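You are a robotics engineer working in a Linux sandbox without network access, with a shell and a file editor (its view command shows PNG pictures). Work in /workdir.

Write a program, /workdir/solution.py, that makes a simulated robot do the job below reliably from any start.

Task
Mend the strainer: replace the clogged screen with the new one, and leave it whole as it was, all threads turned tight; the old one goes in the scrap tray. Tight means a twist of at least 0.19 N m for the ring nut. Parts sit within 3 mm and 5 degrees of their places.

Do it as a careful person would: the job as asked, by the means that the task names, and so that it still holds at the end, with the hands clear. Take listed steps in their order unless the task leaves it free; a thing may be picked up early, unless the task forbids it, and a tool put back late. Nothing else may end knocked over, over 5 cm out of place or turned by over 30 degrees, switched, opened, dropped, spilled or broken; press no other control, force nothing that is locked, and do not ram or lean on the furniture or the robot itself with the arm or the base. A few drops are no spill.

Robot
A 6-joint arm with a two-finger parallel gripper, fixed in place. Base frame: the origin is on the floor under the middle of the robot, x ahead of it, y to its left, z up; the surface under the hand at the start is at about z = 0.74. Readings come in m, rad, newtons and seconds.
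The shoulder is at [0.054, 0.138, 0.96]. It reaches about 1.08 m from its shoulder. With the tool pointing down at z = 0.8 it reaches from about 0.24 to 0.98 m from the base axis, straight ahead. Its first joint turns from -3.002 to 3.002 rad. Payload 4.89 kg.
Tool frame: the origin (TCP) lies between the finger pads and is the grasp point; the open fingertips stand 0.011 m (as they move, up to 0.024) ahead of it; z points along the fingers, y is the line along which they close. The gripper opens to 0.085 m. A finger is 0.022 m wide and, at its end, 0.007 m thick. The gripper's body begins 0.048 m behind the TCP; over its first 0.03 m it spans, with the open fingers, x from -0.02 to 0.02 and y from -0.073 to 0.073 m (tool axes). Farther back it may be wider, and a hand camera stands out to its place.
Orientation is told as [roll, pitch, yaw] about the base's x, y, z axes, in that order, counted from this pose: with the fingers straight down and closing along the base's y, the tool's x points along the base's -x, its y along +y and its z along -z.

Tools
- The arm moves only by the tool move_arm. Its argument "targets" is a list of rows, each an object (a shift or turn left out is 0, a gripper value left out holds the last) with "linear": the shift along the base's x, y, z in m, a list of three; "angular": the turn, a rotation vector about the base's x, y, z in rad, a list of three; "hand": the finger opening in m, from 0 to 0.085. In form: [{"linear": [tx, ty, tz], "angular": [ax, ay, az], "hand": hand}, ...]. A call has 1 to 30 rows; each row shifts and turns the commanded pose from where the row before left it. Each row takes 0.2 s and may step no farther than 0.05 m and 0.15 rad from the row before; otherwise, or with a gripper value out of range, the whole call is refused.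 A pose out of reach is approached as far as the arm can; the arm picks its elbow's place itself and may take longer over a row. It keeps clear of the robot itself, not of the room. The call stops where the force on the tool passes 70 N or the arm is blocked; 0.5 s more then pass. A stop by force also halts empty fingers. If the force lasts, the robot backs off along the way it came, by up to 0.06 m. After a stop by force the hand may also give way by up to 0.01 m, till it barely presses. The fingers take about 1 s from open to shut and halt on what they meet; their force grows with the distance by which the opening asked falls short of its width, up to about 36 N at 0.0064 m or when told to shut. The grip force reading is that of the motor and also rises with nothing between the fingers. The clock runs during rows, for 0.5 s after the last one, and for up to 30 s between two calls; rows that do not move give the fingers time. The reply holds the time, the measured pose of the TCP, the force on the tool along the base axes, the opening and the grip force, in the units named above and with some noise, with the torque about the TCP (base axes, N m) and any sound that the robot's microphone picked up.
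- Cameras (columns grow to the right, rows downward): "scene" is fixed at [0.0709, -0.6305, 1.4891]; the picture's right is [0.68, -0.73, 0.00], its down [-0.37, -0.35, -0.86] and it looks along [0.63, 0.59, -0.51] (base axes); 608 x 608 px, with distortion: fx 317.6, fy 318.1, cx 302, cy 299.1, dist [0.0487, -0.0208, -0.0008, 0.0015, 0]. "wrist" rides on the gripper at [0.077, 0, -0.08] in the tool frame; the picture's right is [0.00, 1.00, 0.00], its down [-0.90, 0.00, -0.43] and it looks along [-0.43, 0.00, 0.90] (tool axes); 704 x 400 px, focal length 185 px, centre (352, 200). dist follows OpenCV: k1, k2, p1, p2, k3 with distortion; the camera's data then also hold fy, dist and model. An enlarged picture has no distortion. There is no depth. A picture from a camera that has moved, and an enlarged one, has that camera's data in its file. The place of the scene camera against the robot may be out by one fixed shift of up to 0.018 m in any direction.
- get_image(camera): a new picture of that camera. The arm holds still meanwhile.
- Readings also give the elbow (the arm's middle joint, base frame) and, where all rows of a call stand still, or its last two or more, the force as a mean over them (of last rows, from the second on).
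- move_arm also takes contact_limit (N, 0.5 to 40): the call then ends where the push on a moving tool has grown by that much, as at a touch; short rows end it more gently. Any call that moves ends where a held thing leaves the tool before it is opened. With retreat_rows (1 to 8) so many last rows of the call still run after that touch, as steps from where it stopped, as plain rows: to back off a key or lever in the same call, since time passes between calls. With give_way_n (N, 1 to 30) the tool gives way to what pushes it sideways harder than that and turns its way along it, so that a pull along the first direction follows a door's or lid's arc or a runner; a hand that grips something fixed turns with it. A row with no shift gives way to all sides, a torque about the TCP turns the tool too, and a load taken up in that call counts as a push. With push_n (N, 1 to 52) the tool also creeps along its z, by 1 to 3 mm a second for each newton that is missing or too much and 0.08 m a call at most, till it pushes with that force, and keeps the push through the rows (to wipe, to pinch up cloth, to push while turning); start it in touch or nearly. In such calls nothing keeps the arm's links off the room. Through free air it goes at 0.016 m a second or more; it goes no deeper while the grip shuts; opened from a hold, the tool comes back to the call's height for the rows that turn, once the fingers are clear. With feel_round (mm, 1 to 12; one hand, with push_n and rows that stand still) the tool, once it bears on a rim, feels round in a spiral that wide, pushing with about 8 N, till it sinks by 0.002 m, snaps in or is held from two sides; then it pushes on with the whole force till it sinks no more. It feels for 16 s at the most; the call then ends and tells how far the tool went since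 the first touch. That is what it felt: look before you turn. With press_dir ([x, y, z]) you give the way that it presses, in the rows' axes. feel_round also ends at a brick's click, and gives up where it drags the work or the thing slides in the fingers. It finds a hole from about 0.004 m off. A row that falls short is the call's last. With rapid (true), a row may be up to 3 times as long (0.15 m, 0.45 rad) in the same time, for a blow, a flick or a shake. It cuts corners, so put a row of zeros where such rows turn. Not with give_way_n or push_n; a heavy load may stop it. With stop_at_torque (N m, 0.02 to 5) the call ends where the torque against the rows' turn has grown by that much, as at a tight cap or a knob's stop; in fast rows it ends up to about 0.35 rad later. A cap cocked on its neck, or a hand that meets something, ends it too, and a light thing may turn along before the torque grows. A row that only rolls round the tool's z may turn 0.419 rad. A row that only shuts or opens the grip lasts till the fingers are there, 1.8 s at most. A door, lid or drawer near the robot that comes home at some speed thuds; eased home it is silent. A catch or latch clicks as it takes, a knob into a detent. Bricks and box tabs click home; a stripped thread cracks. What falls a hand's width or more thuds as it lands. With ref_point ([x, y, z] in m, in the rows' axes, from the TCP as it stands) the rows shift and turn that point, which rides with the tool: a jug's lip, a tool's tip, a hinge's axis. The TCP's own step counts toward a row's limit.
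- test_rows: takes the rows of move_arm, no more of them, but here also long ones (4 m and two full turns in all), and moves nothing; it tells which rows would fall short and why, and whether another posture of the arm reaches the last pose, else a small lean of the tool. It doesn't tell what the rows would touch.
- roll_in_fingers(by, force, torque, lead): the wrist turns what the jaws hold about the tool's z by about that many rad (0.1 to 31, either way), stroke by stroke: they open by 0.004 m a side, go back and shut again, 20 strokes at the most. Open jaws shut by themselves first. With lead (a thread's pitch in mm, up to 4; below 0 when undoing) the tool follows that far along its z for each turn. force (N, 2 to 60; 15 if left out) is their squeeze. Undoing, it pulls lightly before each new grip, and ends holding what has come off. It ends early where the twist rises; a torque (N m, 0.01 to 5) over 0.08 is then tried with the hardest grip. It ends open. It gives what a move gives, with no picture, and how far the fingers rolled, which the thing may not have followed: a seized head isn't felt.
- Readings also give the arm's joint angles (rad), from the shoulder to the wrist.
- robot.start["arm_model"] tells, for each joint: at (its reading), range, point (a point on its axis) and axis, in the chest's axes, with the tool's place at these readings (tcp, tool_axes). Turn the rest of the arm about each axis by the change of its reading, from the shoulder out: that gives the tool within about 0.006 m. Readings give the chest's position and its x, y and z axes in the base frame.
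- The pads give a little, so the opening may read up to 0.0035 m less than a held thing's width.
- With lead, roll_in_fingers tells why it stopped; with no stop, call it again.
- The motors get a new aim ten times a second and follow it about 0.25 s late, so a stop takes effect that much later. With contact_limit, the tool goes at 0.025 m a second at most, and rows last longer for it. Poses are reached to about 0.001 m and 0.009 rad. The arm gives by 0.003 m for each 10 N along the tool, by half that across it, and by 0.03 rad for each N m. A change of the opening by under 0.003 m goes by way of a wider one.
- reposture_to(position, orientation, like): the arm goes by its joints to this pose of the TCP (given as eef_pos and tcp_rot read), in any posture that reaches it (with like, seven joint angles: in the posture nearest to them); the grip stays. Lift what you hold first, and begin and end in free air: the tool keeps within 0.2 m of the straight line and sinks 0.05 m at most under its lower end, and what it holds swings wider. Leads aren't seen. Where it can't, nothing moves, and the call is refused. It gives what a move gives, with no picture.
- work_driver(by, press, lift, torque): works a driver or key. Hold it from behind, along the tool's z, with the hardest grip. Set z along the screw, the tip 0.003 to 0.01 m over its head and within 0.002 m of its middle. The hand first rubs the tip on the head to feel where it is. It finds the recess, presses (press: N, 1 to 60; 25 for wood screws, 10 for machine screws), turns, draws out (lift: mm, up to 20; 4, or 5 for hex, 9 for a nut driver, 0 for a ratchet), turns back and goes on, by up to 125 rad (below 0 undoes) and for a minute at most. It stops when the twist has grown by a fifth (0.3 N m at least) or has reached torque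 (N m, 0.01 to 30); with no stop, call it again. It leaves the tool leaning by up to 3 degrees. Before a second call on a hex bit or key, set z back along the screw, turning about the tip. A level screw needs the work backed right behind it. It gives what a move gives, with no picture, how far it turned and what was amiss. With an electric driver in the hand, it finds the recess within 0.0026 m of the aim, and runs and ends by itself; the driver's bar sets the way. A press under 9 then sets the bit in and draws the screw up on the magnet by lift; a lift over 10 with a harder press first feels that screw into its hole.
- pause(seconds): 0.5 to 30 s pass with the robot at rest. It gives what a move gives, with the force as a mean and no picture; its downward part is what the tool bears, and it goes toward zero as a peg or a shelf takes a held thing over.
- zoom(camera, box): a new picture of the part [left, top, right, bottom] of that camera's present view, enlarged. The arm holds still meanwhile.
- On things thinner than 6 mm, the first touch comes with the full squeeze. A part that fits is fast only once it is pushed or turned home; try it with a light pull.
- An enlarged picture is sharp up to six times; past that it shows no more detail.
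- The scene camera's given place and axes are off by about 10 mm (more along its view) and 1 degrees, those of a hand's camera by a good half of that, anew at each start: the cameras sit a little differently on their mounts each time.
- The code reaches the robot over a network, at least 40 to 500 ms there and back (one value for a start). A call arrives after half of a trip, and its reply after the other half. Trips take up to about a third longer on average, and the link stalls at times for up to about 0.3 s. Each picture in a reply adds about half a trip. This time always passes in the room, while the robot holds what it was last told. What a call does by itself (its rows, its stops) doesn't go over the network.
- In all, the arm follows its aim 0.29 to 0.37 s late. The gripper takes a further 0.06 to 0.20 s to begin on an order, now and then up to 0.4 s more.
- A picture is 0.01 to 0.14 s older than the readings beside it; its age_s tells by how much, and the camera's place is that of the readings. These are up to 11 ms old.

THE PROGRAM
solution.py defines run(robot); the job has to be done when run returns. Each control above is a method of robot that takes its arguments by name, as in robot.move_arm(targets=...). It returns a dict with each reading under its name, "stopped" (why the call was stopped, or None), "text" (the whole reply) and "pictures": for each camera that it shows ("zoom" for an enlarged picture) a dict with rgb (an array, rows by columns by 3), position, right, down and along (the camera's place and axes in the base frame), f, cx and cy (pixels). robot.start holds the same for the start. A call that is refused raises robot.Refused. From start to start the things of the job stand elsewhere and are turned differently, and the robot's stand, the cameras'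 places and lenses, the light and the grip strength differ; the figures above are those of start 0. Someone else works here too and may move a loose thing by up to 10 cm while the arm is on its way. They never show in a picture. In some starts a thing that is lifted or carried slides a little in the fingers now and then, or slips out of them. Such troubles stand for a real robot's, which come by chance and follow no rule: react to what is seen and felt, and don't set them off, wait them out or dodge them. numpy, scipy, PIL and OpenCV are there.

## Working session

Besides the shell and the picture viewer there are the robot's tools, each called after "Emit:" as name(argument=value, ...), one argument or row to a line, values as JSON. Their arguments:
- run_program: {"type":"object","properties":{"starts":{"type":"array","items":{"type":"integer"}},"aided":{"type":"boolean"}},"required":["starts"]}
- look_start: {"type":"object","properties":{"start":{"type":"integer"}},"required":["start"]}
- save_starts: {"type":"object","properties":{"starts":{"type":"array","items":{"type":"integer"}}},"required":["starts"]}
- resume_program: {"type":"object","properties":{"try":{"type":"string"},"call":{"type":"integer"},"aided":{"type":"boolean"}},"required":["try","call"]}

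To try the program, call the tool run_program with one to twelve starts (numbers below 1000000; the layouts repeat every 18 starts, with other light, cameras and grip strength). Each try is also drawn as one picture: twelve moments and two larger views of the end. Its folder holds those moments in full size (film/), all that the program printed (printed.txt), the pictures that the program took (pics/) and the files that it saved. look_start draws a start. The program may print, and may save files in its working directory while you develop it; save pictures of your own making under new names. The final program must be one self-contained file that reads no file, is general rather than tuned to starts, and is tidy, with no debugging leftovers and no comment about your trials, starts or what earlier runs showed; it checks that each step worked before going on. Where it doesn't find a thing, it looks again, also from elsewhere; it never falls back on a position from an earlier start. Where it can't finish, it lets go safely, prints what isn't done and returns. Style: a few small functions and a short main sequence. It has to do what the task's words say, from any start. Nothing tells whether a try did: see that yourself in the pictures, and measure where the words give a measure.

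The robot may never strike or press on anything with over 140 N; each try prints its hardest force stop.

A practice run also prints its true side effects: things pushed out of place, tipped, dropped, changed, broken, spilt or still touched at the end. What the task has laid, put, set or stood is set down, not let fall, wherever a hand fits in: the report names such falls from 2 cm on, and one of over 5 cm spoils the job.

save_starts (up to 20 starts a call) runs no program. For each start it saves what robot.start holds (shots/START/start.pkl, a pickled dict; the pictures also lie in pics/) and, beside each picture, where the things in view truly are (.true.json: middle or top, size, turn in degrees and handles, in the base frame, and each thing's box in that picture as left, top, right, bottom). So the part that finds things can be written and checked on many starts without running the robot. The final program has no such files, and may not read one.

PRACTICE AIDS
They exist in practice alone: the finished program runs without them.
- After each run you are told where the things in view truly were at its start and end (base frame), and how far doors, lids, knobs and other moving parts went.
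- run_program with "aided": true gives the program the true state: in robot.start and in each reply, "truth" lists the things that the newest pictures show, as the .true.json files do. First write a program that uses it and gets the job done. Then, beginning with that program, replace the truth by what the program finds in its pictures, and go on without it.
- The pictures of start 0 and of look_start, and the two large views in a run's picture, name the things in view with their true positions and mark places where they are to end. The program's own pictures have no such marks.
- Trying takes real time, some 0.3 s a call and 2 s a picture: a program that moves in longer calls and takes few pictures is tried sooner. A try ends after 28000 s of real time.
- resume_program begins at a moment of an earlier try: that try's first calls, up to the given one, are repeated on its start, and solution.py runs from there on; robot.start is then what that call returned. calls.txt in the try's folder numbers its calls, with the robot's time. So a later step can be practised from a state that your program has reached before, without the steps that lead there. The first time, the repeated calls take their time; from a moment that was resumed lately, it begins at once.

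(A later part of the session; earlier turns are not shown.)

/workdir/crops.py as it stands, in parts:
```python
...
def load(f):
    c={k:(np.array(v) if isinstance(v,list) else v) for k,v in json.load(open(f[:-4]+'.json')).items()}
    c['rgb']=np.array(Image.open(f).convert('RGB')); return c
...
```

```bash
cd /workdir && ls && wc -l *.py && cat d1.py
```

```text
a1.py
crops.py
d1.py
e1.py
e2.py
e3.py
e4.py
e5.py
e6.py
e7.py
lib.py
m1.png
m2.png
m3.png
mont.py
pics
runs
shots
solution.py
start0
t1.py
tab.py
vis.py
  106 a1.py
   24 crops.py
   48 d1.py
   19 e1.py
   17 e2.py
   10 e3.py
   29 e4.py
   20 e5.py
   10 e6.py
   14 e7.py
   41 lib.py
   11 mont.py
   48 solution.py
   13 t1.py
    8 tab.py
   80 vis.py
  498 total
import numpy as np, cv2, pickle
from scipy.spatial.transform import Rotation as Rot
UP=np.array([0,0,1.]); STILL=dict(linear=[0,0,0])
def at(p,z): return np.array([p[0],p[1],z])
def heading(a): return np.array([np.cos(a),np.sin(a),0])
class Arm:
    def __init__(s, robot):
        s.r=robot; s.now=robot.start
    @property
    def pos(s): return np.array(s.now['eef_pos'])
    @property
    def angles(s):
        r,p,y=s.now['tcp_rot']; q=s.now['joint angles']
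        return np.array([r,p,y+2*np.pi*round((q[0]-q[6]-y)/2/np.pi)])
    def go(s,p,yaw=None,lean=0,step=0.04,**kw):
        a0=s.angles; a1=a0 if yaw is None else np.array([0,-lean,yaw]); d=p-s.pos
        n=int(1+max(np.linalg.norm(d)/step,np.abs(a1-a0).sum()/0.14))
        R=Rot.from_euler('xyz',np.linspace(a0,a1,n+1))
        rows=[dict(linear=(d/n).tolist(),angular=t.tolist()) for t in (R[1:]*R[:-1].inv()).as_rotvec()]+[STILL]
        for i in range(0,len(rows),30):
            s.now=s.r.move_arm(targets=rows[i:i+30],**kw)
            if s.now['stopped']: print('STOP',s.now['stopped']); break
        if np.linalg.norm(s.pos-p)>0.006: print('short',p,s.pos)
def proj(c,p):
    d=np.array(p)-c['position']
    return np.array([c['cx']+c['f']*(d@c['right'])/(d@c['along']),c['cy']+c['f']*(d@c['down'])/(d@c['along'])])
def run(robot):
    A=Arm(robot); out={}
    T={t['name']:t for t in robot.start['truth']}
    S=np.array(T['ring nut']['centre']); Y=np.radians(T['ring nut']['yaw']+90); f=heading(Y); l=np.cross(UP,f)
    def snap(tag,p=None):
        r=robot.get_image(camera='wrist'); c=r['pictures']['wrist']; T.update({t['name']:t for t in r['truth']})
        if p is not None:
            u,v=proj(c,p); h=c['f']*0.055/((p-c['position'])@c['along'])
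            c=robot.zoom(camera='wrist',box=[int(u-h),int(v-h),int(u+h),int(v+h)])['pictures']['zoom']
        out[tag]=dict(c,tcp=A.pos,rot=A.now['tcp_rot'])
    az=np.arctan2(A.pos[1],A.pos[0])
    A.go(at(A.pos,1.1),az,0.45); snap('survey')
    A.go(at(S-0.1*f,1.06),Y,0.15); snap('over')
    for i,(a,b,z,dy) in enumerate([(-0.04,0,1.02,0),(-0.05,0.12,0.93,0),(0,0.04,0.93,1.5),(0,0,0.92,0),(0,-0.04,0.93,-1.5),(-0.05,-0.12,0.93,0)]):
        A.go(at(S+a*f+b*l,z),Y+dy); snap(f'cal{i}',S)
    N=np.array(T['new screen']['centre']); r=np.hypot(N[0]-0.06,N[1]); lean=float(np.clip((r-0.86)/0.3,0,0.45))
    A.go(at(N-0.03*f,0.94),Y,lean); snap('hover'); snap('hoverz',N)
    A.go(at(N,0.92),Y,lean); A.go(at(N,0.81),Y,lean,step=0.01,contact_limit=4); snap('grip'); snap('gripz',N+0.02*UP)
    c=robot.start['pictures']['scene']; u,v=proj(c,A.pos+0.04*UP)
    robot.zoom(camera='scene',box=[int(u-50),int(v-50),int(u+50),int(v+50)])
    out['truth']=T
    pickle.dump(out,open('data.pkl','wb'))
```

```bash
cd /workdir && cat vis.py && cat t1.py && cat a1.py
```

```text
import numpy as np, cv2
from collections import namedtuple
from scipy.optimize import least_squares
from scipy.spatial.transform import Rotation
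UP=np.array([0,0,1.])
def at(p,z): return np.array([p[0],p[1],z])
def heading(a): return np.array([np.cos(a),np.sin(a),0])
def red(r,g,b): return (r-1.5*g)/(r+g+b+30)/0.25
def blue(r,g,b): return (b-np.maximum(r,g))/(r+g+b+30)/0.15
def brown(r,g,b): return (r-g)/(r+g+b+30)/0.08
def milky(r,g,b): return np.log(b+15)/0.08
def yellow(r,g,b): return (np.minimum(r,g)-b)/(r+g+b+30)/0.25
def green(r,g,b): return (g-(r+b)/2)/(r+g+b+30)/0.04
Part=namedtuple('Part','name tint height drums')
RING=Part('ring nut',red,0.020,[(0.028,-0.010,0.010)])
NEW=Part('new screen',blue,0.072,[(0.012,0.027,0.036),(0.012,-0.036,-0.030)])
BOWL=Part('strainer bowl',milky,0.064,[(0.023,-0.032,-0.028),(0.019,-0.032,0.032),(0.016,0.028,0.032)])
OLD=Part('clogged screen',brown,0.072,[(0.012,-0.036,0.036)])
class View:
    def __init__(s,pic,mount=np.zeros(6)):
        s.pic=pic
        given=np.column_stack([pic['right'],pic['down'],pic['along']])
        s.eye=pic['position']+given@mount[:3]
        s.axes=given@Rotation.from_rotvec(mount[3:]).as_matrix()
    def pixels(s,p):
        d=(p-s.eye)@s.axes
        return d[...,:2]/np.maximum(d[...,2:],1e-3)*s.pic['f']+[s.pic['cx'],s.pic['cy']]
    def tinted(s,tint,blur):
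        im=tint(*s.pic['rgb'].astype(np.float32).transpose(2,0,1))
        return cv2.GaussianBlur(im,(0,0),max(blur,0.6))
    def sample(s,im,p):
        return cv2.remap(im,s.pixels(p).astype(np.float32),None,cv2.INTER_LINEAR,borderValue=np.nan)
def outline_score(view,im,part,centres,axis,gap):
    u=np.cross(axis,[0.6,0.8,0.001]); u/=np.linalg.norm(u)
    t=np.linspace(0,2*np.pi,36,endpoint=False)[:,None]
    radial=np.cos(t)*u+np.sin(t)*np.cross(axis,u)
    eye=view.eye-centres
    along=eye@axis; across=eye-along[:,None]*axis; far=np.linalg.norm(across,axis=1,keepdims=True)+1e-9
    total=weight=0
    def contrast(p,n):
        p=centres[:,None]+p
        return np.nan_to_num(np.tanh(view.sample(im,p-gap*n)-view.sample(im,p+gap*n)))
    for R,lo,hi in part.drums:
        side=eye@radial.T>R
        for h,sg in((lo,-1),(hi,1)):
            on=(side^((along-h)*sg>0)[:,None])*2*np.pi*R/36
            total=total+(on*contrast(R*radial+h*axis,radial+0.5*sg*axis)).sum(1); weight=weight+on.sum(1)
        c=np.minimum(R/far,1)
        for sg in(-1,1):
            n=((c*across+sg*np.sqrt(1-c*c)*np.cross(axis,across))/far)[:,None]
            w=(hi-lo)*np.sqrt(1-c*c)[:,0]*far[:,0]/np.linalg.norm(eye,axis=1)
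            total=total+w*contrast(R*n+np.linspace(lo,hi,10)[1:-1,None]*axis,n).mean(1); weight=weight+w
    return total/weight
def grid(c,span,step):
    t=np.arange(-span,span+step/2,step)
    return c+np.stack([*np.meshgrid(t,t),np.zeros((len(t),len(t)))],-1)
def match(view,part,guess,span,axis=UP,gaps=(0.004,0.002,0.001)):
    c=guess
    for gap in gaps:
        step=gap*0.75 if gap==gaps[0] else gap/4
        im=view.tinted(part.tint,0.6*gap*view.pic['f']/np.linalg.norm(c-view.eye))
        g=grid(c,span,step).reshape(-1,3)
        sc=np.concatenate([outline_score(view,im,part,k,axis,gap) for k in np.array_split(g,len(g)//2000+1)])
        best=g[sc.argmax()]
        w=np.maximum(sc-0.95*sc.max(),0)*(np.linalg.norm(g-best,axis=1)<2*gap)+1e-12*(sc==sc.max())
        c=w@g/w.sum(); span=gap
    return c,sc.max()
def calibrate(pics,centre):
    mount=np.zeros(6)
    for span in(0.025,0.005):
        views=[View(p,mount) for p in pics]
        found=[match(v,RING,centre,span) for v in views]
        seen=[v.pixels(c) for v,(c,_) in zip(views,found)]
        def miss(x):
            c=at(x[6:],centre[2])
            e=[(View(p,x[:6]).pixels(c)-s)/p['f']*np.linalg.norm(c-p['position']) for p,s in zip(pics,seen)]
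            return np.r_[np.ravel(e)/0.0003,x[:3]/0.006,x[3:6]/0.012]
        fit=least_squares(miss,np.r_[mount,centre[:2]],loss='soft_l1',x_scale=0.001)
        mount,centre=fit.x[:6],at(fit.x[6:],centre[2])
    return mount,centre,fit.fun[:-6]*0.3,[s for _,s in found]
from vis import *
import pickle,glob,time
np.set_printoptions(precision=2,suppress=True,linewidth=200)
def exact(T):
    S=np.array(T['ring nut']['centre']); Y=np.radians(T['ring nut']['yaw']+90); f=heading(Y); l=np.cross(UP,f)
    return at((0.888+0.05*round((S@f-0.888)/0.05))*f+0.05*round(S@l/0.05)*l,0.811),f,l
if __name__=='__main__':
  for fn in sorted(glob.glob('runs/013*/data.pkl')):
    d=pickle.load(open(fn,'rb')); S,f,l=exact(d['truth']); t=time.time()
    m,c,res,sc=calibrate([d[f'cal{i}'] for i in range(6)],S+[0.005,-0.005,0])
    N=np.array(d['truth']['new screen']['centre'])
    o=[match(View(d[k],m),NEW,N+[0.004,0.003,0],0.03) for k in('over','hover','hoverz','grip','gripz')]
    print(fn[9:16],np.array([(c-S)@f,(c-S)@l])*1000,m*1000,'res %.2f'%np.abs(res).max(),'%.2f'%min(sc),'|',*[np.r_[(p-N)[:2]*1000,s] for p,s in o],'%.1f'%(time.time()-t))
import numpy as np, cv2
from scipy.spatial.transform import Rotation as Rot
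UP=np.array([0,0,1.]); STILL=dict(linear=[0,0,0])
class Arm:
    def __init__(s, robot):
        s.r=robot; s.last=robot.start
    @property
    def pos(s): return np.array(s.last['eef_pos'])
    @property
    def rot(s): return Rot.from_euler('xyz', s.last['tcp_rot'])
    def go(s, p=None, yaw=None, rot=None, hand=None, step=0.04, astep=0.14, still=0, **kw):
        p=s.pos if p is None else np.array(p,float)
        if yaw is not None: rot=Rot.from_euler('z',yaw)
        d=p-s.pos; a=np.zeros(3) if rot is None else (rot*s.rot.inv()).as_rotvec()
        if np.linalg.norm(a)<0.007: a=a*0
        n=int(max(1,np.ceil(np.linalg.norm(d)/step),np.ceil(np.linalg.norm(a)/astep)))
        rows=[dict(linear=(d/n).tolist(),angular=(a/n).tolist()) for _ in range(n)]+[STILL]*still
        if hand is not None: rows[0]['hand']=hand
        for i in range(0,len(rows),30):
            s.last=s.r.move_arm(targets=rows[i:i+30],**kw)
            if s.last['stopped']:
                s.say('STOP'); break
        return s.last
    def down(s,p,yaw=None,**kw):
        for h in (0.012,0.008,0.004,0):
            s.go(p+h*UP,yaw=yaw if h>0.01 else None,step=0.01,**kw)
            if s.last['stopped']: break
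    def hand(s,w):
        s.last=s.r.move_arm(targets=[dict(hand=w),STILL,STILL]); s.say('hand')
    def say(s,tag=''):
        l=s.last
        print(tag,l['time_s'],l['eef_pos'],l['tcp_rot'],'F',l.get('mean force',l['contact_force']),'M',l['moment'],l['gripper_width'],l['gripper_force'],l['stopped'] or '', [x for x in l['text'].split('\n') if 'sound' in x or 'heard' in x or 'micro' in x] or '')
def tr(A,name):
    for cam in ('wrist','scene'):
        r=A.r.get_image(camera=cam)
        for t in r['truth']:
            if t['name']==name and 'centre' in t:
                print('  T',name,t['centre'],t['yaw'],t.get('tilt'),'rel',np.round((np.array(t['centre'])-A.pos)*1000,1)); return np.array(t['centre'])
    print('  not seen',name)
def at(p,z): return np.array([p[0],p[1],z])
def run(robot):
    A=Arm(robot)
    T={t['name']:t for t in robot.start['truth']}
    S=at(T['ring nut']['centre'],0); Y=np.radians(T['ring nut']['yaw']+90)
    f=np.array([np.cos(Y),np.sin(Y),0]); l=np.cross(UP,f)
    H=0.95
    A.go(at(A.pos,1.05)); A.go(at(S-0.05*f,1.05),yaw=Y)
    N=tr(A,'new screen'); TR=tr(A,'scrap tray')
    if TR is None: TR=S-0.05*f-0.34*l
    cands=[S-a*f+b*l for a in(0.14,0.22) for b in(-0.07,0.07,-0.2,0.2)]
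    cands=[c for c in cands if np.linalg.norm((c-N)[:2])>0.11]
    P1,P2=cands[:2]
    A.go(at(S,H),yaw=Y); A.down(at(S,0.831),Y); A.hand(0.05)
    for i in range(3):
        A.last=robot.roll_in_fingers(by=-25,force=20,lead=-3); A.say('undo'); print(A.last['text'].split('chest axes')[1].split('\n')[1:])
        tr(A,'ring nut')
        if A.last['gripper_force']>3: break
    A.go(at(A.pos,0.92),step=0.01,contact_limit=8); tr(A,'ring nut')
    y=A.last['joint angles'][6]
    A.last=robot.move_arm(targets=[dict(angular=[0,0,-0.14])]*15)
    def carry(name,P,z):
        A.go(at(A.pos,max(A.pos[2],0.93))); A.go(at(P,max(z,A.pos[2])),yaw=Y); 
        if A.last['stopped']: 
            tr(A,name); raise SystemExit
        A.go(at(P,z))
        c=tr(A,name)
        if A.last['stopped'] or A.last['gripper_width']<0.01: raise SystemExit
        return c-A.pos
    def put(name,P,half,floor=0.74):
        o=carry(name,P,floor+0.09)
        A.go(at(P,floor+half-o[2]+0.008)); A.go(at(P,floor+half-o[2]-0.005),step=0.003,contact_limit=3)
        A.hand(A.last['gripper_width']+0.02); A.go(at(P,floor+0.12)); tr(A,name)
    def pick(name,P,z,w):
        A.go(at(A.pos,max(A.pos[2],0.92))); A.go(at(P,0.92),yaw=Y,hand=w)
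        for i in range(3):
            c=tr(A,name)
            if np.linalg.norm((c-A.pos)[:2])<0.004: break
            A.go(at(c,0.92))
        A.down(at(c,z),Y); A.hand(0); tr(A,name)
        A.go(A.pos+0.03*UP,step=0.01,contact_limit=10)
        A.go(at(A.pos,H)); tr(A,name)
    try:
        put('ring nut',P1,0.01)
        pick('strainer bowl',S,0.860,0.07); put('strainer bowl',P2,0.032)
        pick('clogged screen',S,0.861,0.06); put('clogged screen',TR,0.036,0.744)
        pick('new screen',N,0.805,0.06)
        o=carry('new screen',S,0.90)
        A.down(at(S-o,0.812+0.036-o[2]+0.002),Y); A.say('over'); tr(A,'new screen')
        A.go(at(A.pos,0.832-o[2]-0.004),step=0.003,contact_limit=6); A.say('in'); tr(A,'new screen')
        A.hand(0.05); A.go(at(S,0.92)); tr(A,'new screen')
        pick('strainer bowl',P2,0.788,0.07)
        o=carry('strainer bowl',S,0.94)
        A.down(at(S-o,0.868+0.032-o[2]+0.002),Y); A.say('over'); tr(A,'strainer bowl')
        A.down(at(S-o,0.844-o[2]+0.003),contact_limit=4); A.say('over'); tr(A,'strainer bowl')
        A.go(at(A.pos,0.844-o[2]-0.004),step=0.003,contact_limit=4); A.say('in'); tr(A,'strainer bowl')
        A.hand(0.06); A.go(at(S,0.92)); tr(A,'strainer bowl')
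        pick('ring nut',P1,0.770,0.085)
        o=carry('ring nut',S,0.93)
        A.down(at(S-o,0.876+0.01-o[2]+0.002),Y); A.say('over'); tr(A,'ring nut')
        A.go(at(A.pos,0.815-o[2]),step=0.003,contact_limit=5); A.say('in'); tr(A,'ring nut'); tr(A,'strainer bowl')
        for i in range(3):
            A.last=robot.roll_in_fingers(by=25,force=20,lead=3,torque=0.3); A.say('do'); print(A.last['text'].split('chest axes')[1].split('\n')[1:])
            tr(A,'ring nut')
            if A.last['stopped']: break
        A.hand(0.085); A.go(at(A.pos,H))
    except SystemExit: print('gave up')
```

View /workdir/start0/pics/000_scene.png

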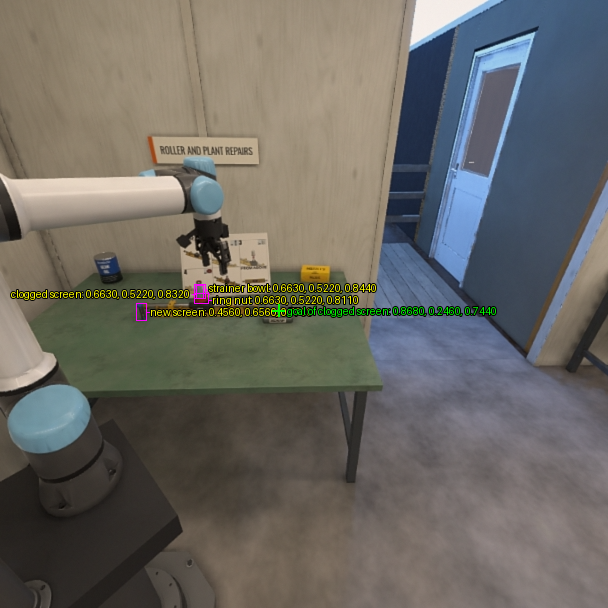

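```bash
cd /workdir && cat crops.py mont.py && ls runs runs/013_start2 runs/009_start1 runs/009_start1/pics && nproc && python -c "
import pickle,glob,cv2,numpy as np
for k in ('survey','over'):
  ims=[pickle.load(open(f,'rb'))[k]['rgb'][...,::-1] for f in sorted(glob.glob('runs/013*/data.pkl'))]
  cv2.imwrite('m_%s.png'%k,np.vstack([np.hstack(ims[i:i+3]) for i in range(0,12,3)]))
"
```

```text
import json,glob,re,numpy as np
from PIL import Image
def load(f):
    c={k:(np.array(v) if isinstance(v,list) else v) for k,v in json.load(open(f[:-4]+'.json')).items()}
    c['rgb']=np.array(Image.open(f).convert('RGB')); return c
if __name__=='__main__':
    W=Image.new('RGB',(12*170,4*200))
    for s in range(1,13):
        fs=sorted(glob.glob(f'runs/009_start{s}/pics/*wrist.png'))[1:]
        L=[l for l in open(f'runs/009_start{s}/printed.txt') if l.startswith('  T') or 'not seen' in l]
        got={}
        for f in fs:
            c=load(f)
            for l in L:
                m=re.match(r'  T (.*?) \[(.*?)\].*rel \[(.*)\]',l)
                if not m: continue
                p=np.array(eval('['+m[2]+']')); rel=np.array([float(x) for x in m[3].split()])/1000
                tcp=p-rel
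                if abs(np.linalg.norm(c['position']-tcp)-0.111)<0.008 and abs(c['position'][2]-tcp[2]-0.08)<0.006 and p[2]<0.79 and rel[2]<-0.08 and m[1] not in got:
                    d=p-c['position']; u=c['cx']+c['f']*(d@c['right'])/(d@c['along']); v=c['cy']+c['f']*(d@c['down'])/(d@c['along'])
                    if abs(u-352)<25: got[m[1]]=Image.fromarray(c['rgb']).crop((u-42,v-50,u+43,v+50)).resize((170,200),Image.BICUBIC)
        for k,n in enumerate(['ring nut','strainer bowl','new screen','clogged screen']):
            if n in got: W.paste(got[n],(170*(s-1),200*k))
    W.save('m1.png')
import sys
from PIL import Image, ImageDraw
out=sys.argv[1]; nc=int(sys.argv[2]); fs=sys.argv[3:]
ims=[Image.open(f).convert('RGB') for f in fs]
w=max(i.width for i in ims);h=max(i.height for i in ims)
W=Image.new('RGB',(w*nc,h*((len(ims)+nc-1)//nc)))
for k,i in enumerate(ims):
    ImageDraw.Draw(i).text((2,2),'/'.join(fs[k].split('/')[-3:]),fill=(255,255,0))
    W.paste(i,(w*(k%nc),h*(k//nc)))
if W.width>2112: W=W.resize((2112,W.height*2112//W.width),Image.LANCZOS)
W.save(out)
runs:
002_start0
003_start0
004_start0
005_start0
006_start0
008_start0
009_start1
009_start10
009_start11
009_start12
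009_start2
009_start3
009_start4
009_start5
009_start6
009_start7
009_start8
009_start9
010_start3
011_start0
012_start0
013_start10
013_start11
013_start12
013_start13
013_start14
013_start15
013_start17
013_start2
013_start4
013_start6
013_start7
013_start9

runs/009_start1:
calls.txt
film
film.png
pics
printed.txt
solution.py

runs/009_start1/pics:
000_scene.json
000_scene.png
000_wrist.json
000_wrist.png
003_wrist.json
003_wrist.png
005_wrist.json
005_wrist.png
006_scene.json
006_scene.png
017_wrist.json
017_wrist.png
020_wrist.json
020_wrist.png
022_wrist.json
022_wrist.png
028_wrist.json
028_wrist.png
034_wrist.json
034_wrist.png
038_wrist.json
038_wrist.png
045_wrist.json
045_wrist.png
048_wrist.json
048_wrist.png
053_wrist.json
053_wrist.png
059_wrist.json
059_wrist.png
062_wrist.json
062_wrist.png
069_wrist.json
069_wrist.png
072_wrist.json
072_wrist.png
077_wrist.json
077_wrist.png
082_wrist.json
082_wrist.png
086_wrist.json
086_wrist.png
093_wrist.json
093_wrist.png
096_wrist.json
096_wrist.png
100_wrist.json
100_wrist.png
106_wrist.json
106_wrist.png
108_wrist.json
108_wrist.png
111_wrist.json
111_wrist.png
115_wrist.json
115_wrist.png
121_wrist.json
121_wrist.png
125_wrist.json
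125_wrist.png
129_wrist.json
129_wrist.png
134_wrist.json
134_wrist.png
140_wrist.json
140_wrist.png
142_wrist.json
142_wrist.png
145_wrist.json
145_wrist.png
148_wrist.json
148_wrist.png
155_wrist.json
155_wrist.png
158_wrist.json
158_wrist.png
163_wrist.json
163_wrist.png
168_wrist.json
168_wrist.png
170_wrist.json
170_wrist.png
171_wrist.json
171_wrist.png
174_wrist.json
174_wrist.png
177_wrist.json
177_wrist.png

runs/013_start2:
calls.txt
data.pkl
film
film.png
pics
printed.txt
solution.py
2
```

View /workdir/m_survey.png

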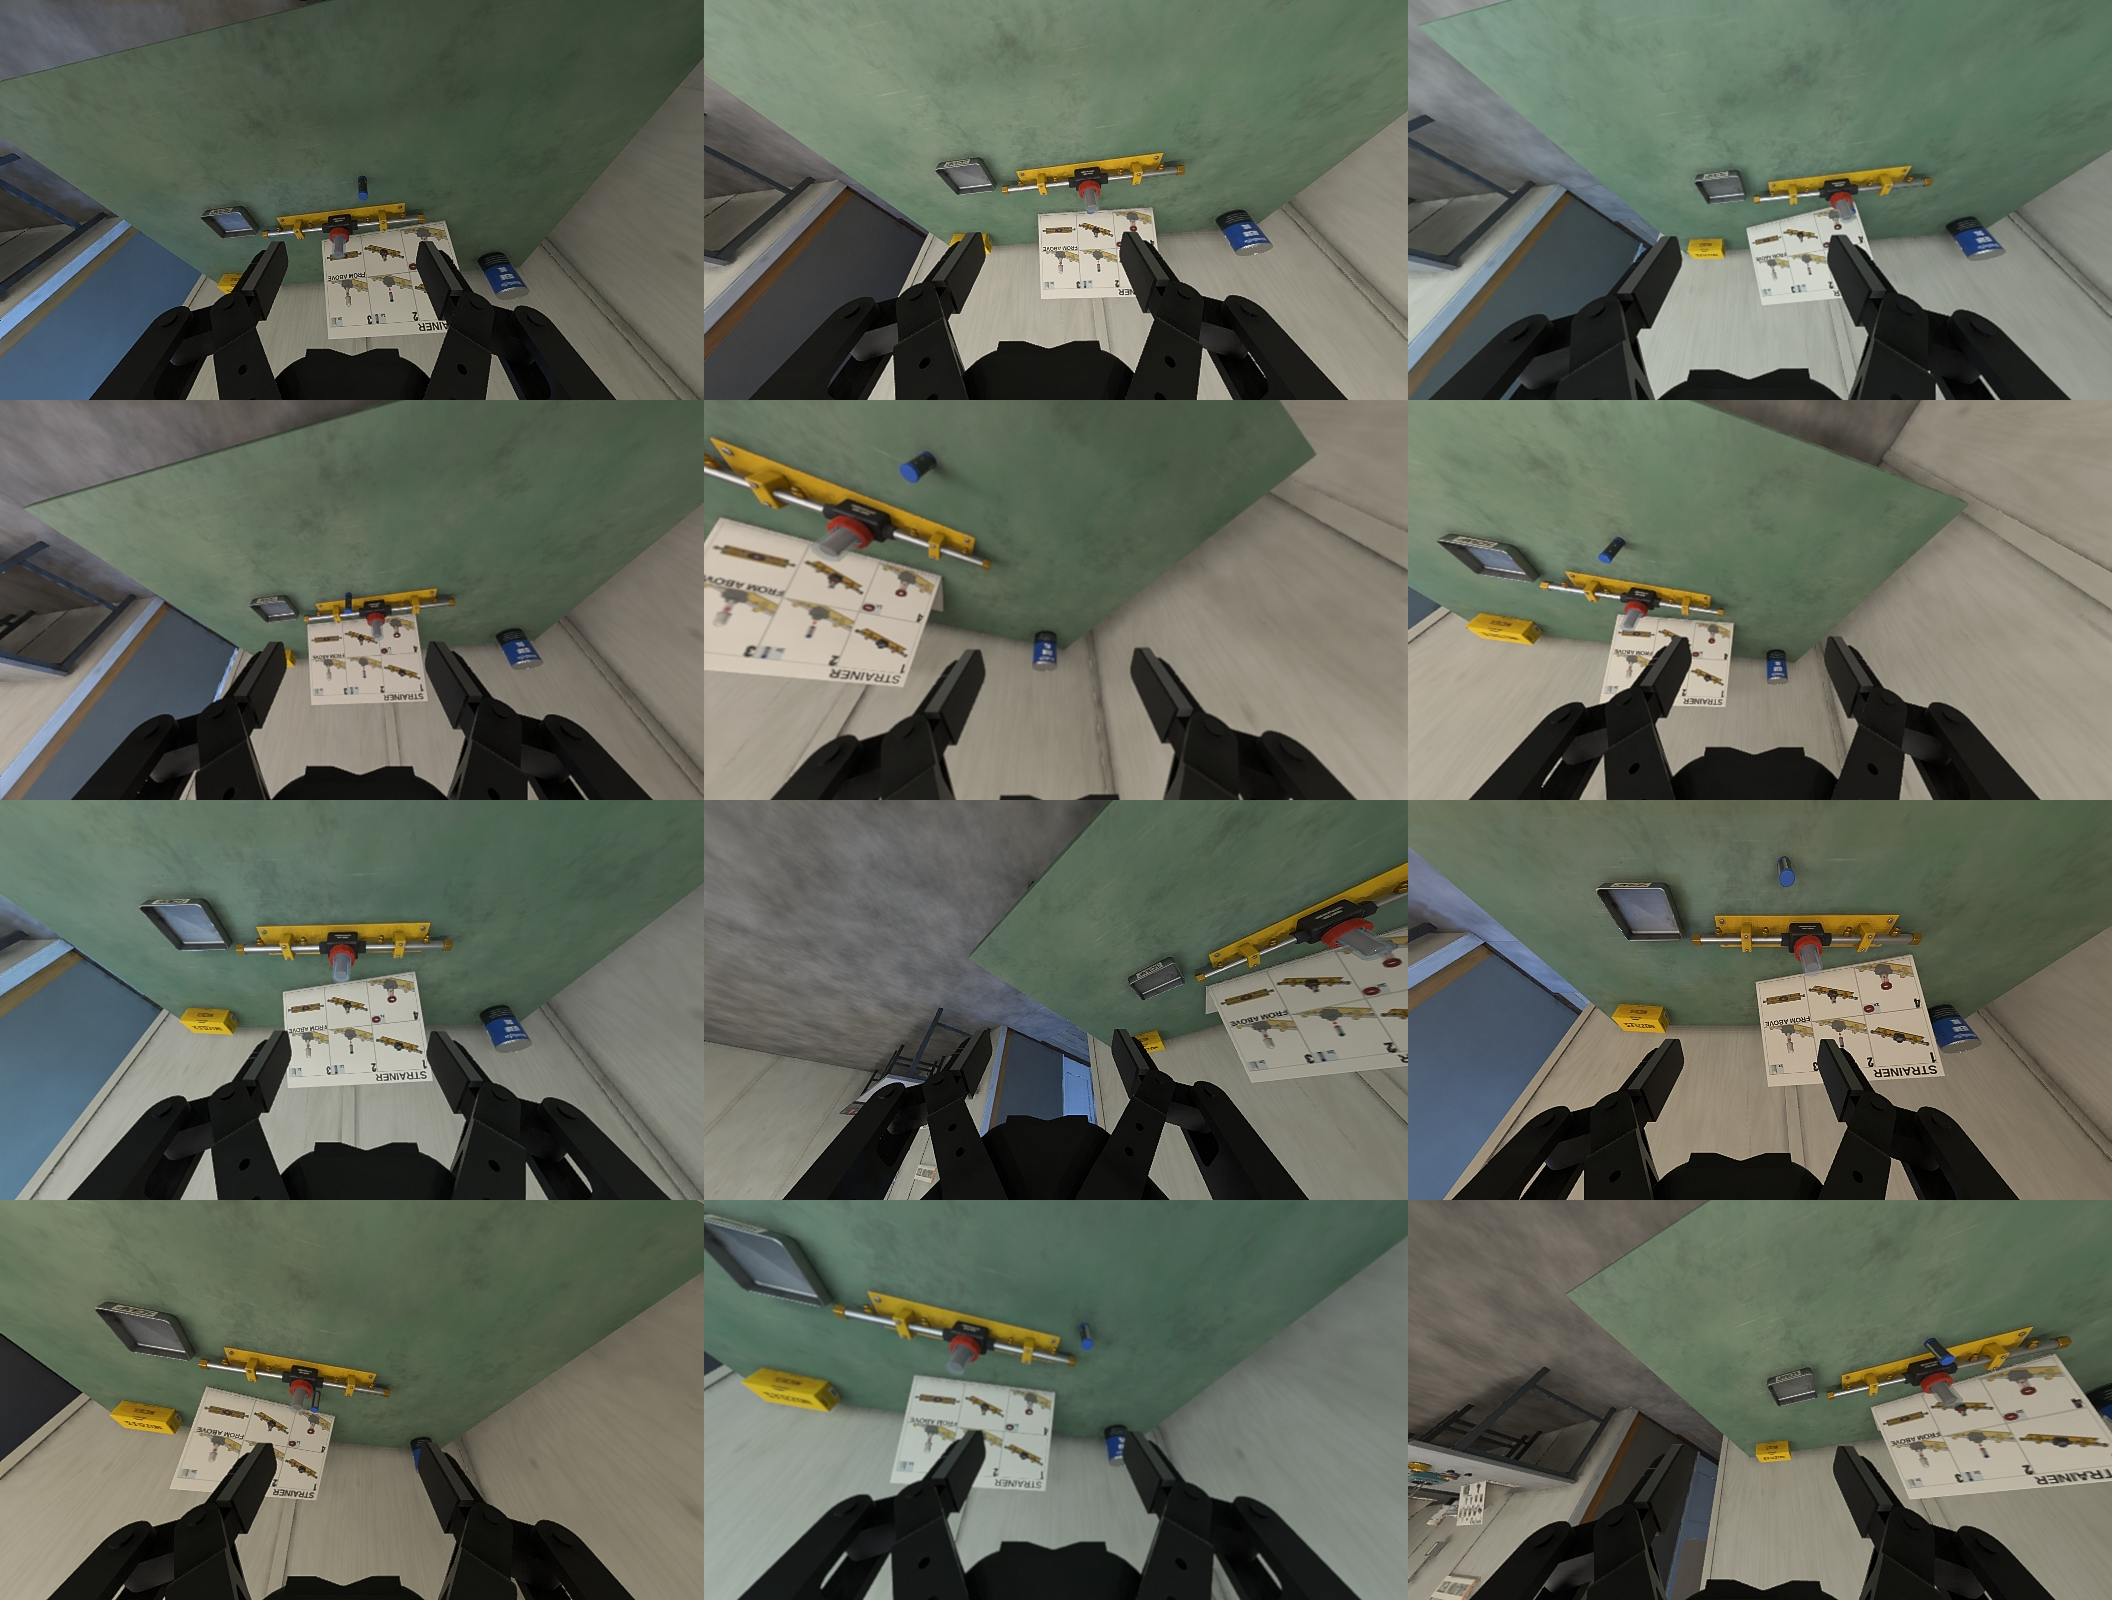

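View /workdir/m_over.png

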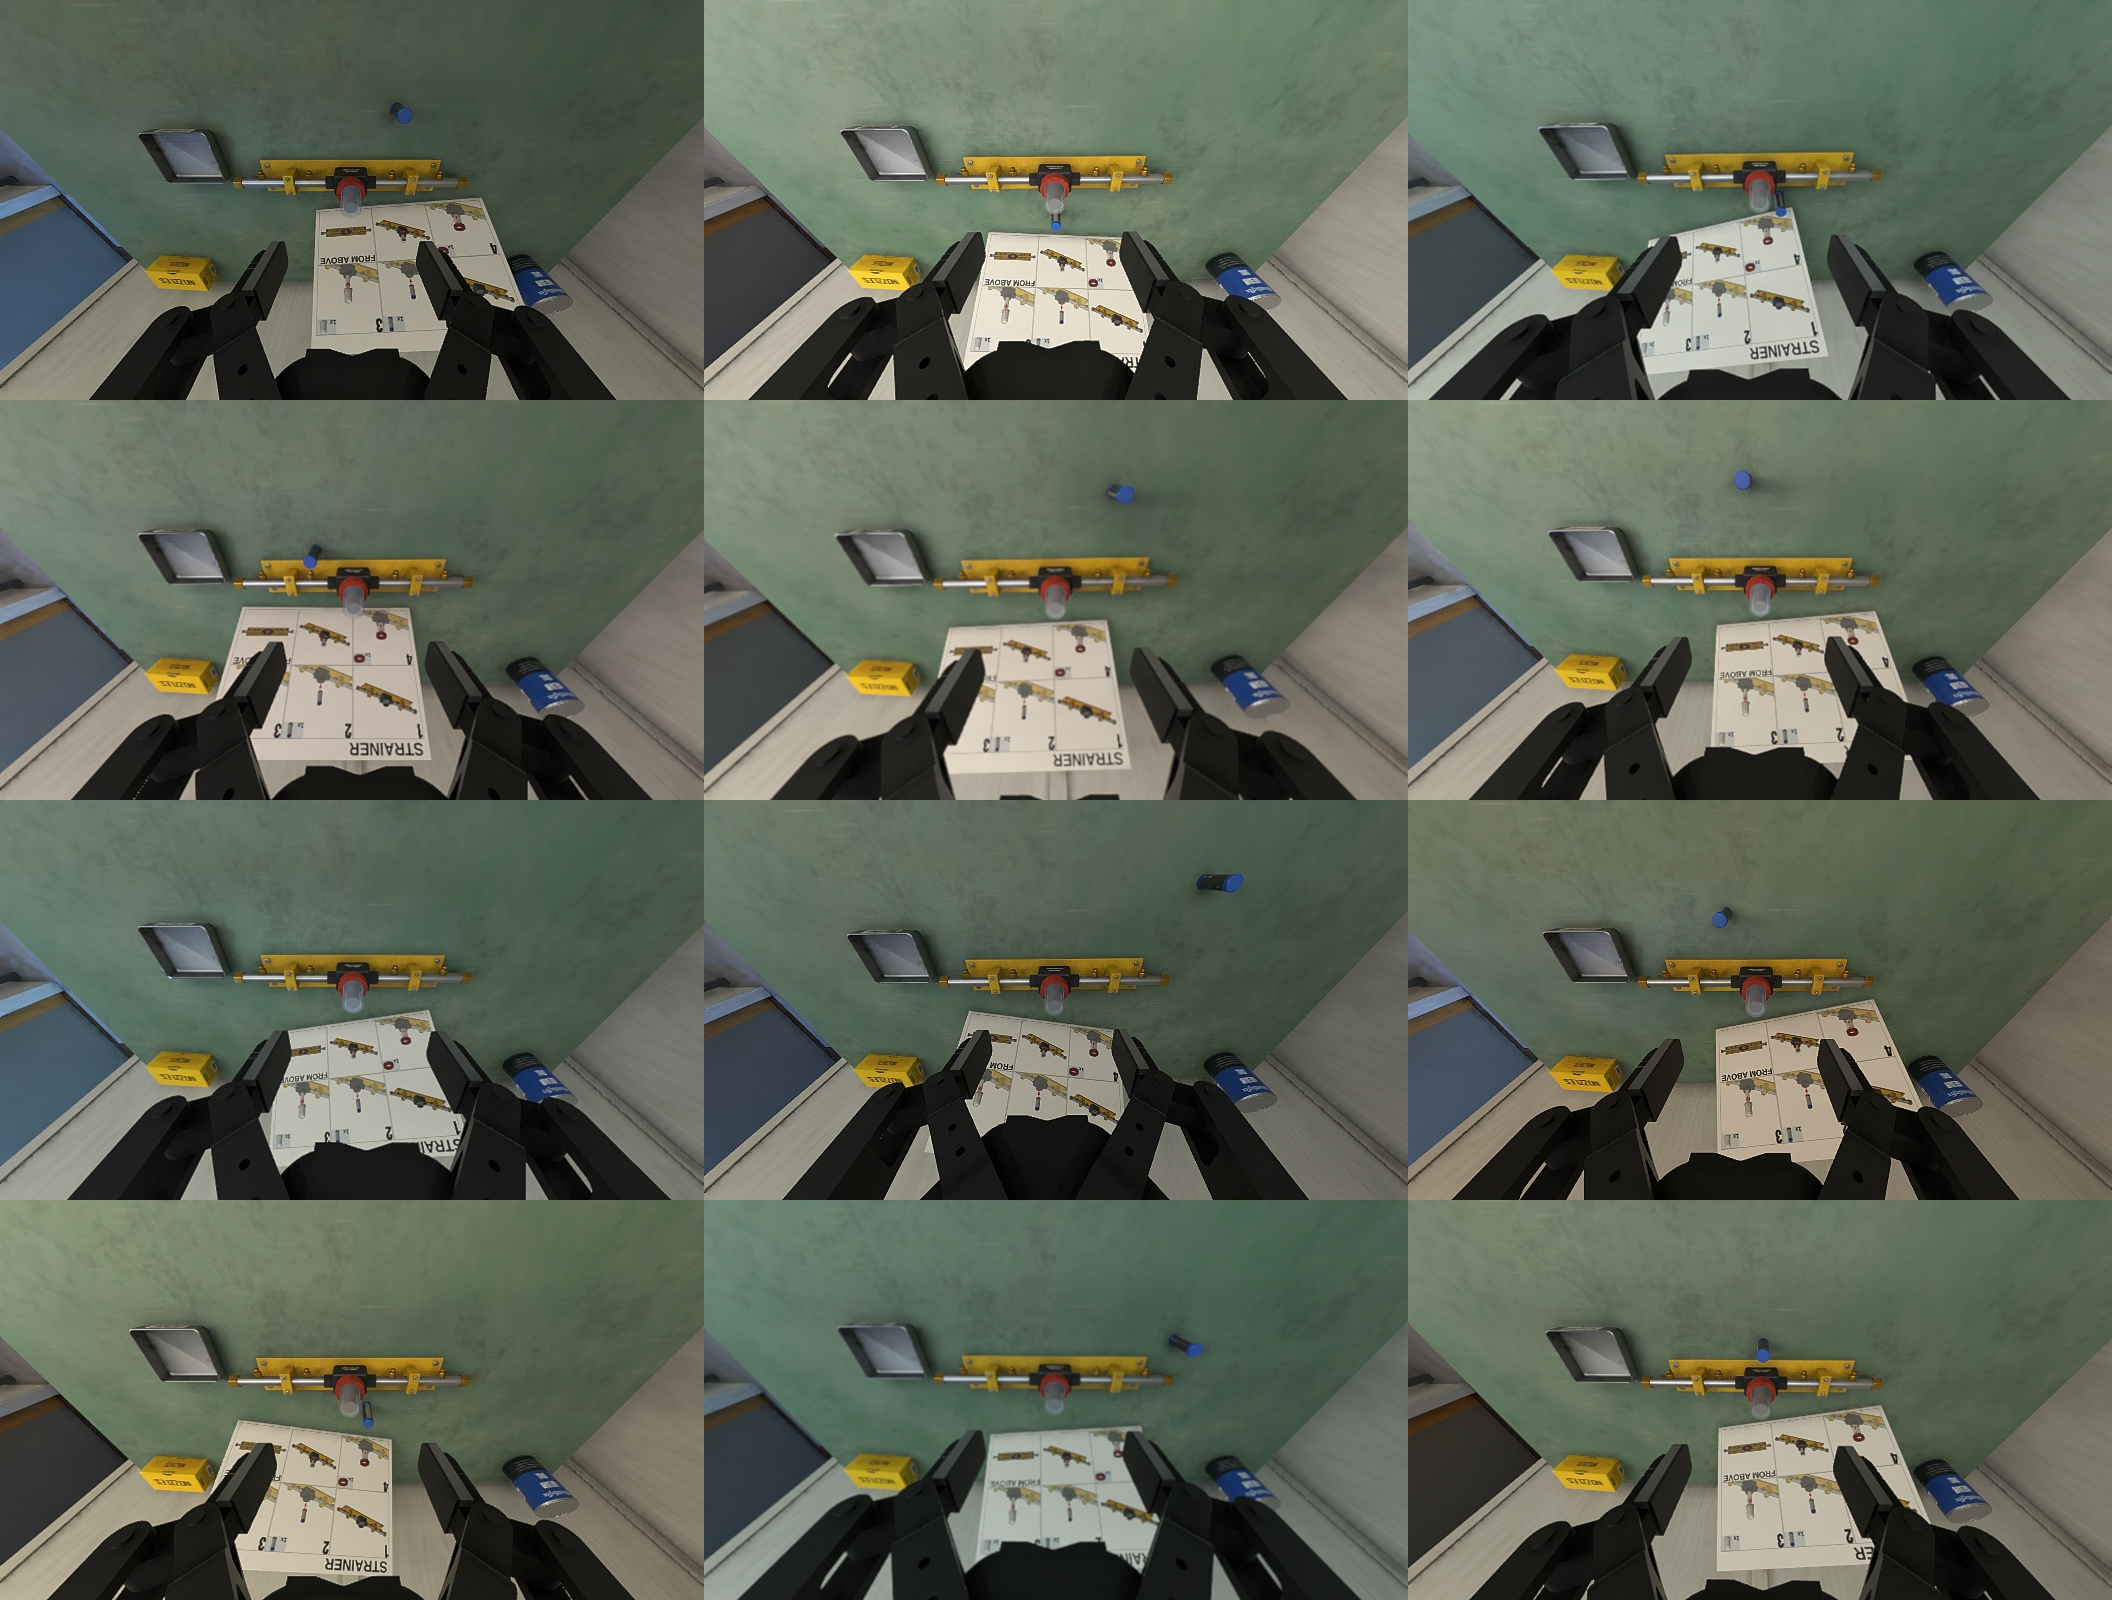

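```bash
cd /workdir && python -c "
import pickle,glob,cv2,numpy as np
D=[pickle.load(open(f,'rb')) for f in sorted(glob.glob('runs/013*/data.pkl'))]
rows=[]
for k in ('hoverz','gripz','cal0','cal3'):
  rows.append(np.hstack([cv2.resize(D[i][k]['rgb'][:,152:552,::-1],(340,340)) for i in (0,1,2,3,6,7)]))
cv2.imwrite('m1.png',np.vstack(rows))
print(D[6]['truth']['new screen'],D[6]['truth']['ring nut'])
print(D[0]['truth'])
"
```

```text
{'name': 'new screen', 'centre': [0.305, 0.323, 0.776], 'size': [0.024, 0.024, 0.072], 'yaw': 69.0, 'tilt': 0, 'foot_top_z': [0.74, 0.812]} {'name': 'ring nut', 'centre': [0.557, 0.486, 0.811], 'size': [0.057, 0.057, 0.02], 'yaw': -45.0, 'tilt': 0, 'foot_top_z': [0.801, 0.821]}
{'new screen': {'name': 'new screen', 'centre': [0.396, 0.519, 0.776], 'size': [0.024, 0.024, 0.072], 'yaw': 46.0, 'tilt': 0, 'foot_top_z': [0.74, 0.812]}, 'strainer bowl': {'name': 'strainer bowl', 'centre': [0.557, 0.557, 0.844], 'size': [0.046, 0.046, 0.064], 'yaw': -45.0, 'tilt': 0, 'foot_top_z': [0.812, 0.876]}, 'ring nut': {'name': 'ring nut', 'centre': [0.557, 0.557, 0.811], 'size': [0.057, 0.057, 0.02], 'yaw': -45.0, 'tilt': 0, 'foot_top_z': [0.801, 0.821]}, 'clogged screen': {'name': 'clogged screen', 'centre': [0.557, 0.557, 0.832], 'size': [0.024, 0.024, 0.072], 'yaw': -45.0, 'tilt': 0, 'foot_top_z': [0.796, 0.868]}, 'scrap tray': {'name': 'scrap tray', 'centre': [0.762, 0.282, 0.755], 'size': [0.13, 0.11, 0.03], 'yaw': -45.0, 'tilt': 0, 'foot_top_z': [0.74, 0.77]}, 'leaflet': {'name': 'leaflet', 'centre': [0.59, 0.77, 0.873], 'size': [0.42, 0.193, 0.265], 'yaw': -40.0, 'tilt': 0, 'foot_top_z': [0.74, 1.005]}}
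```

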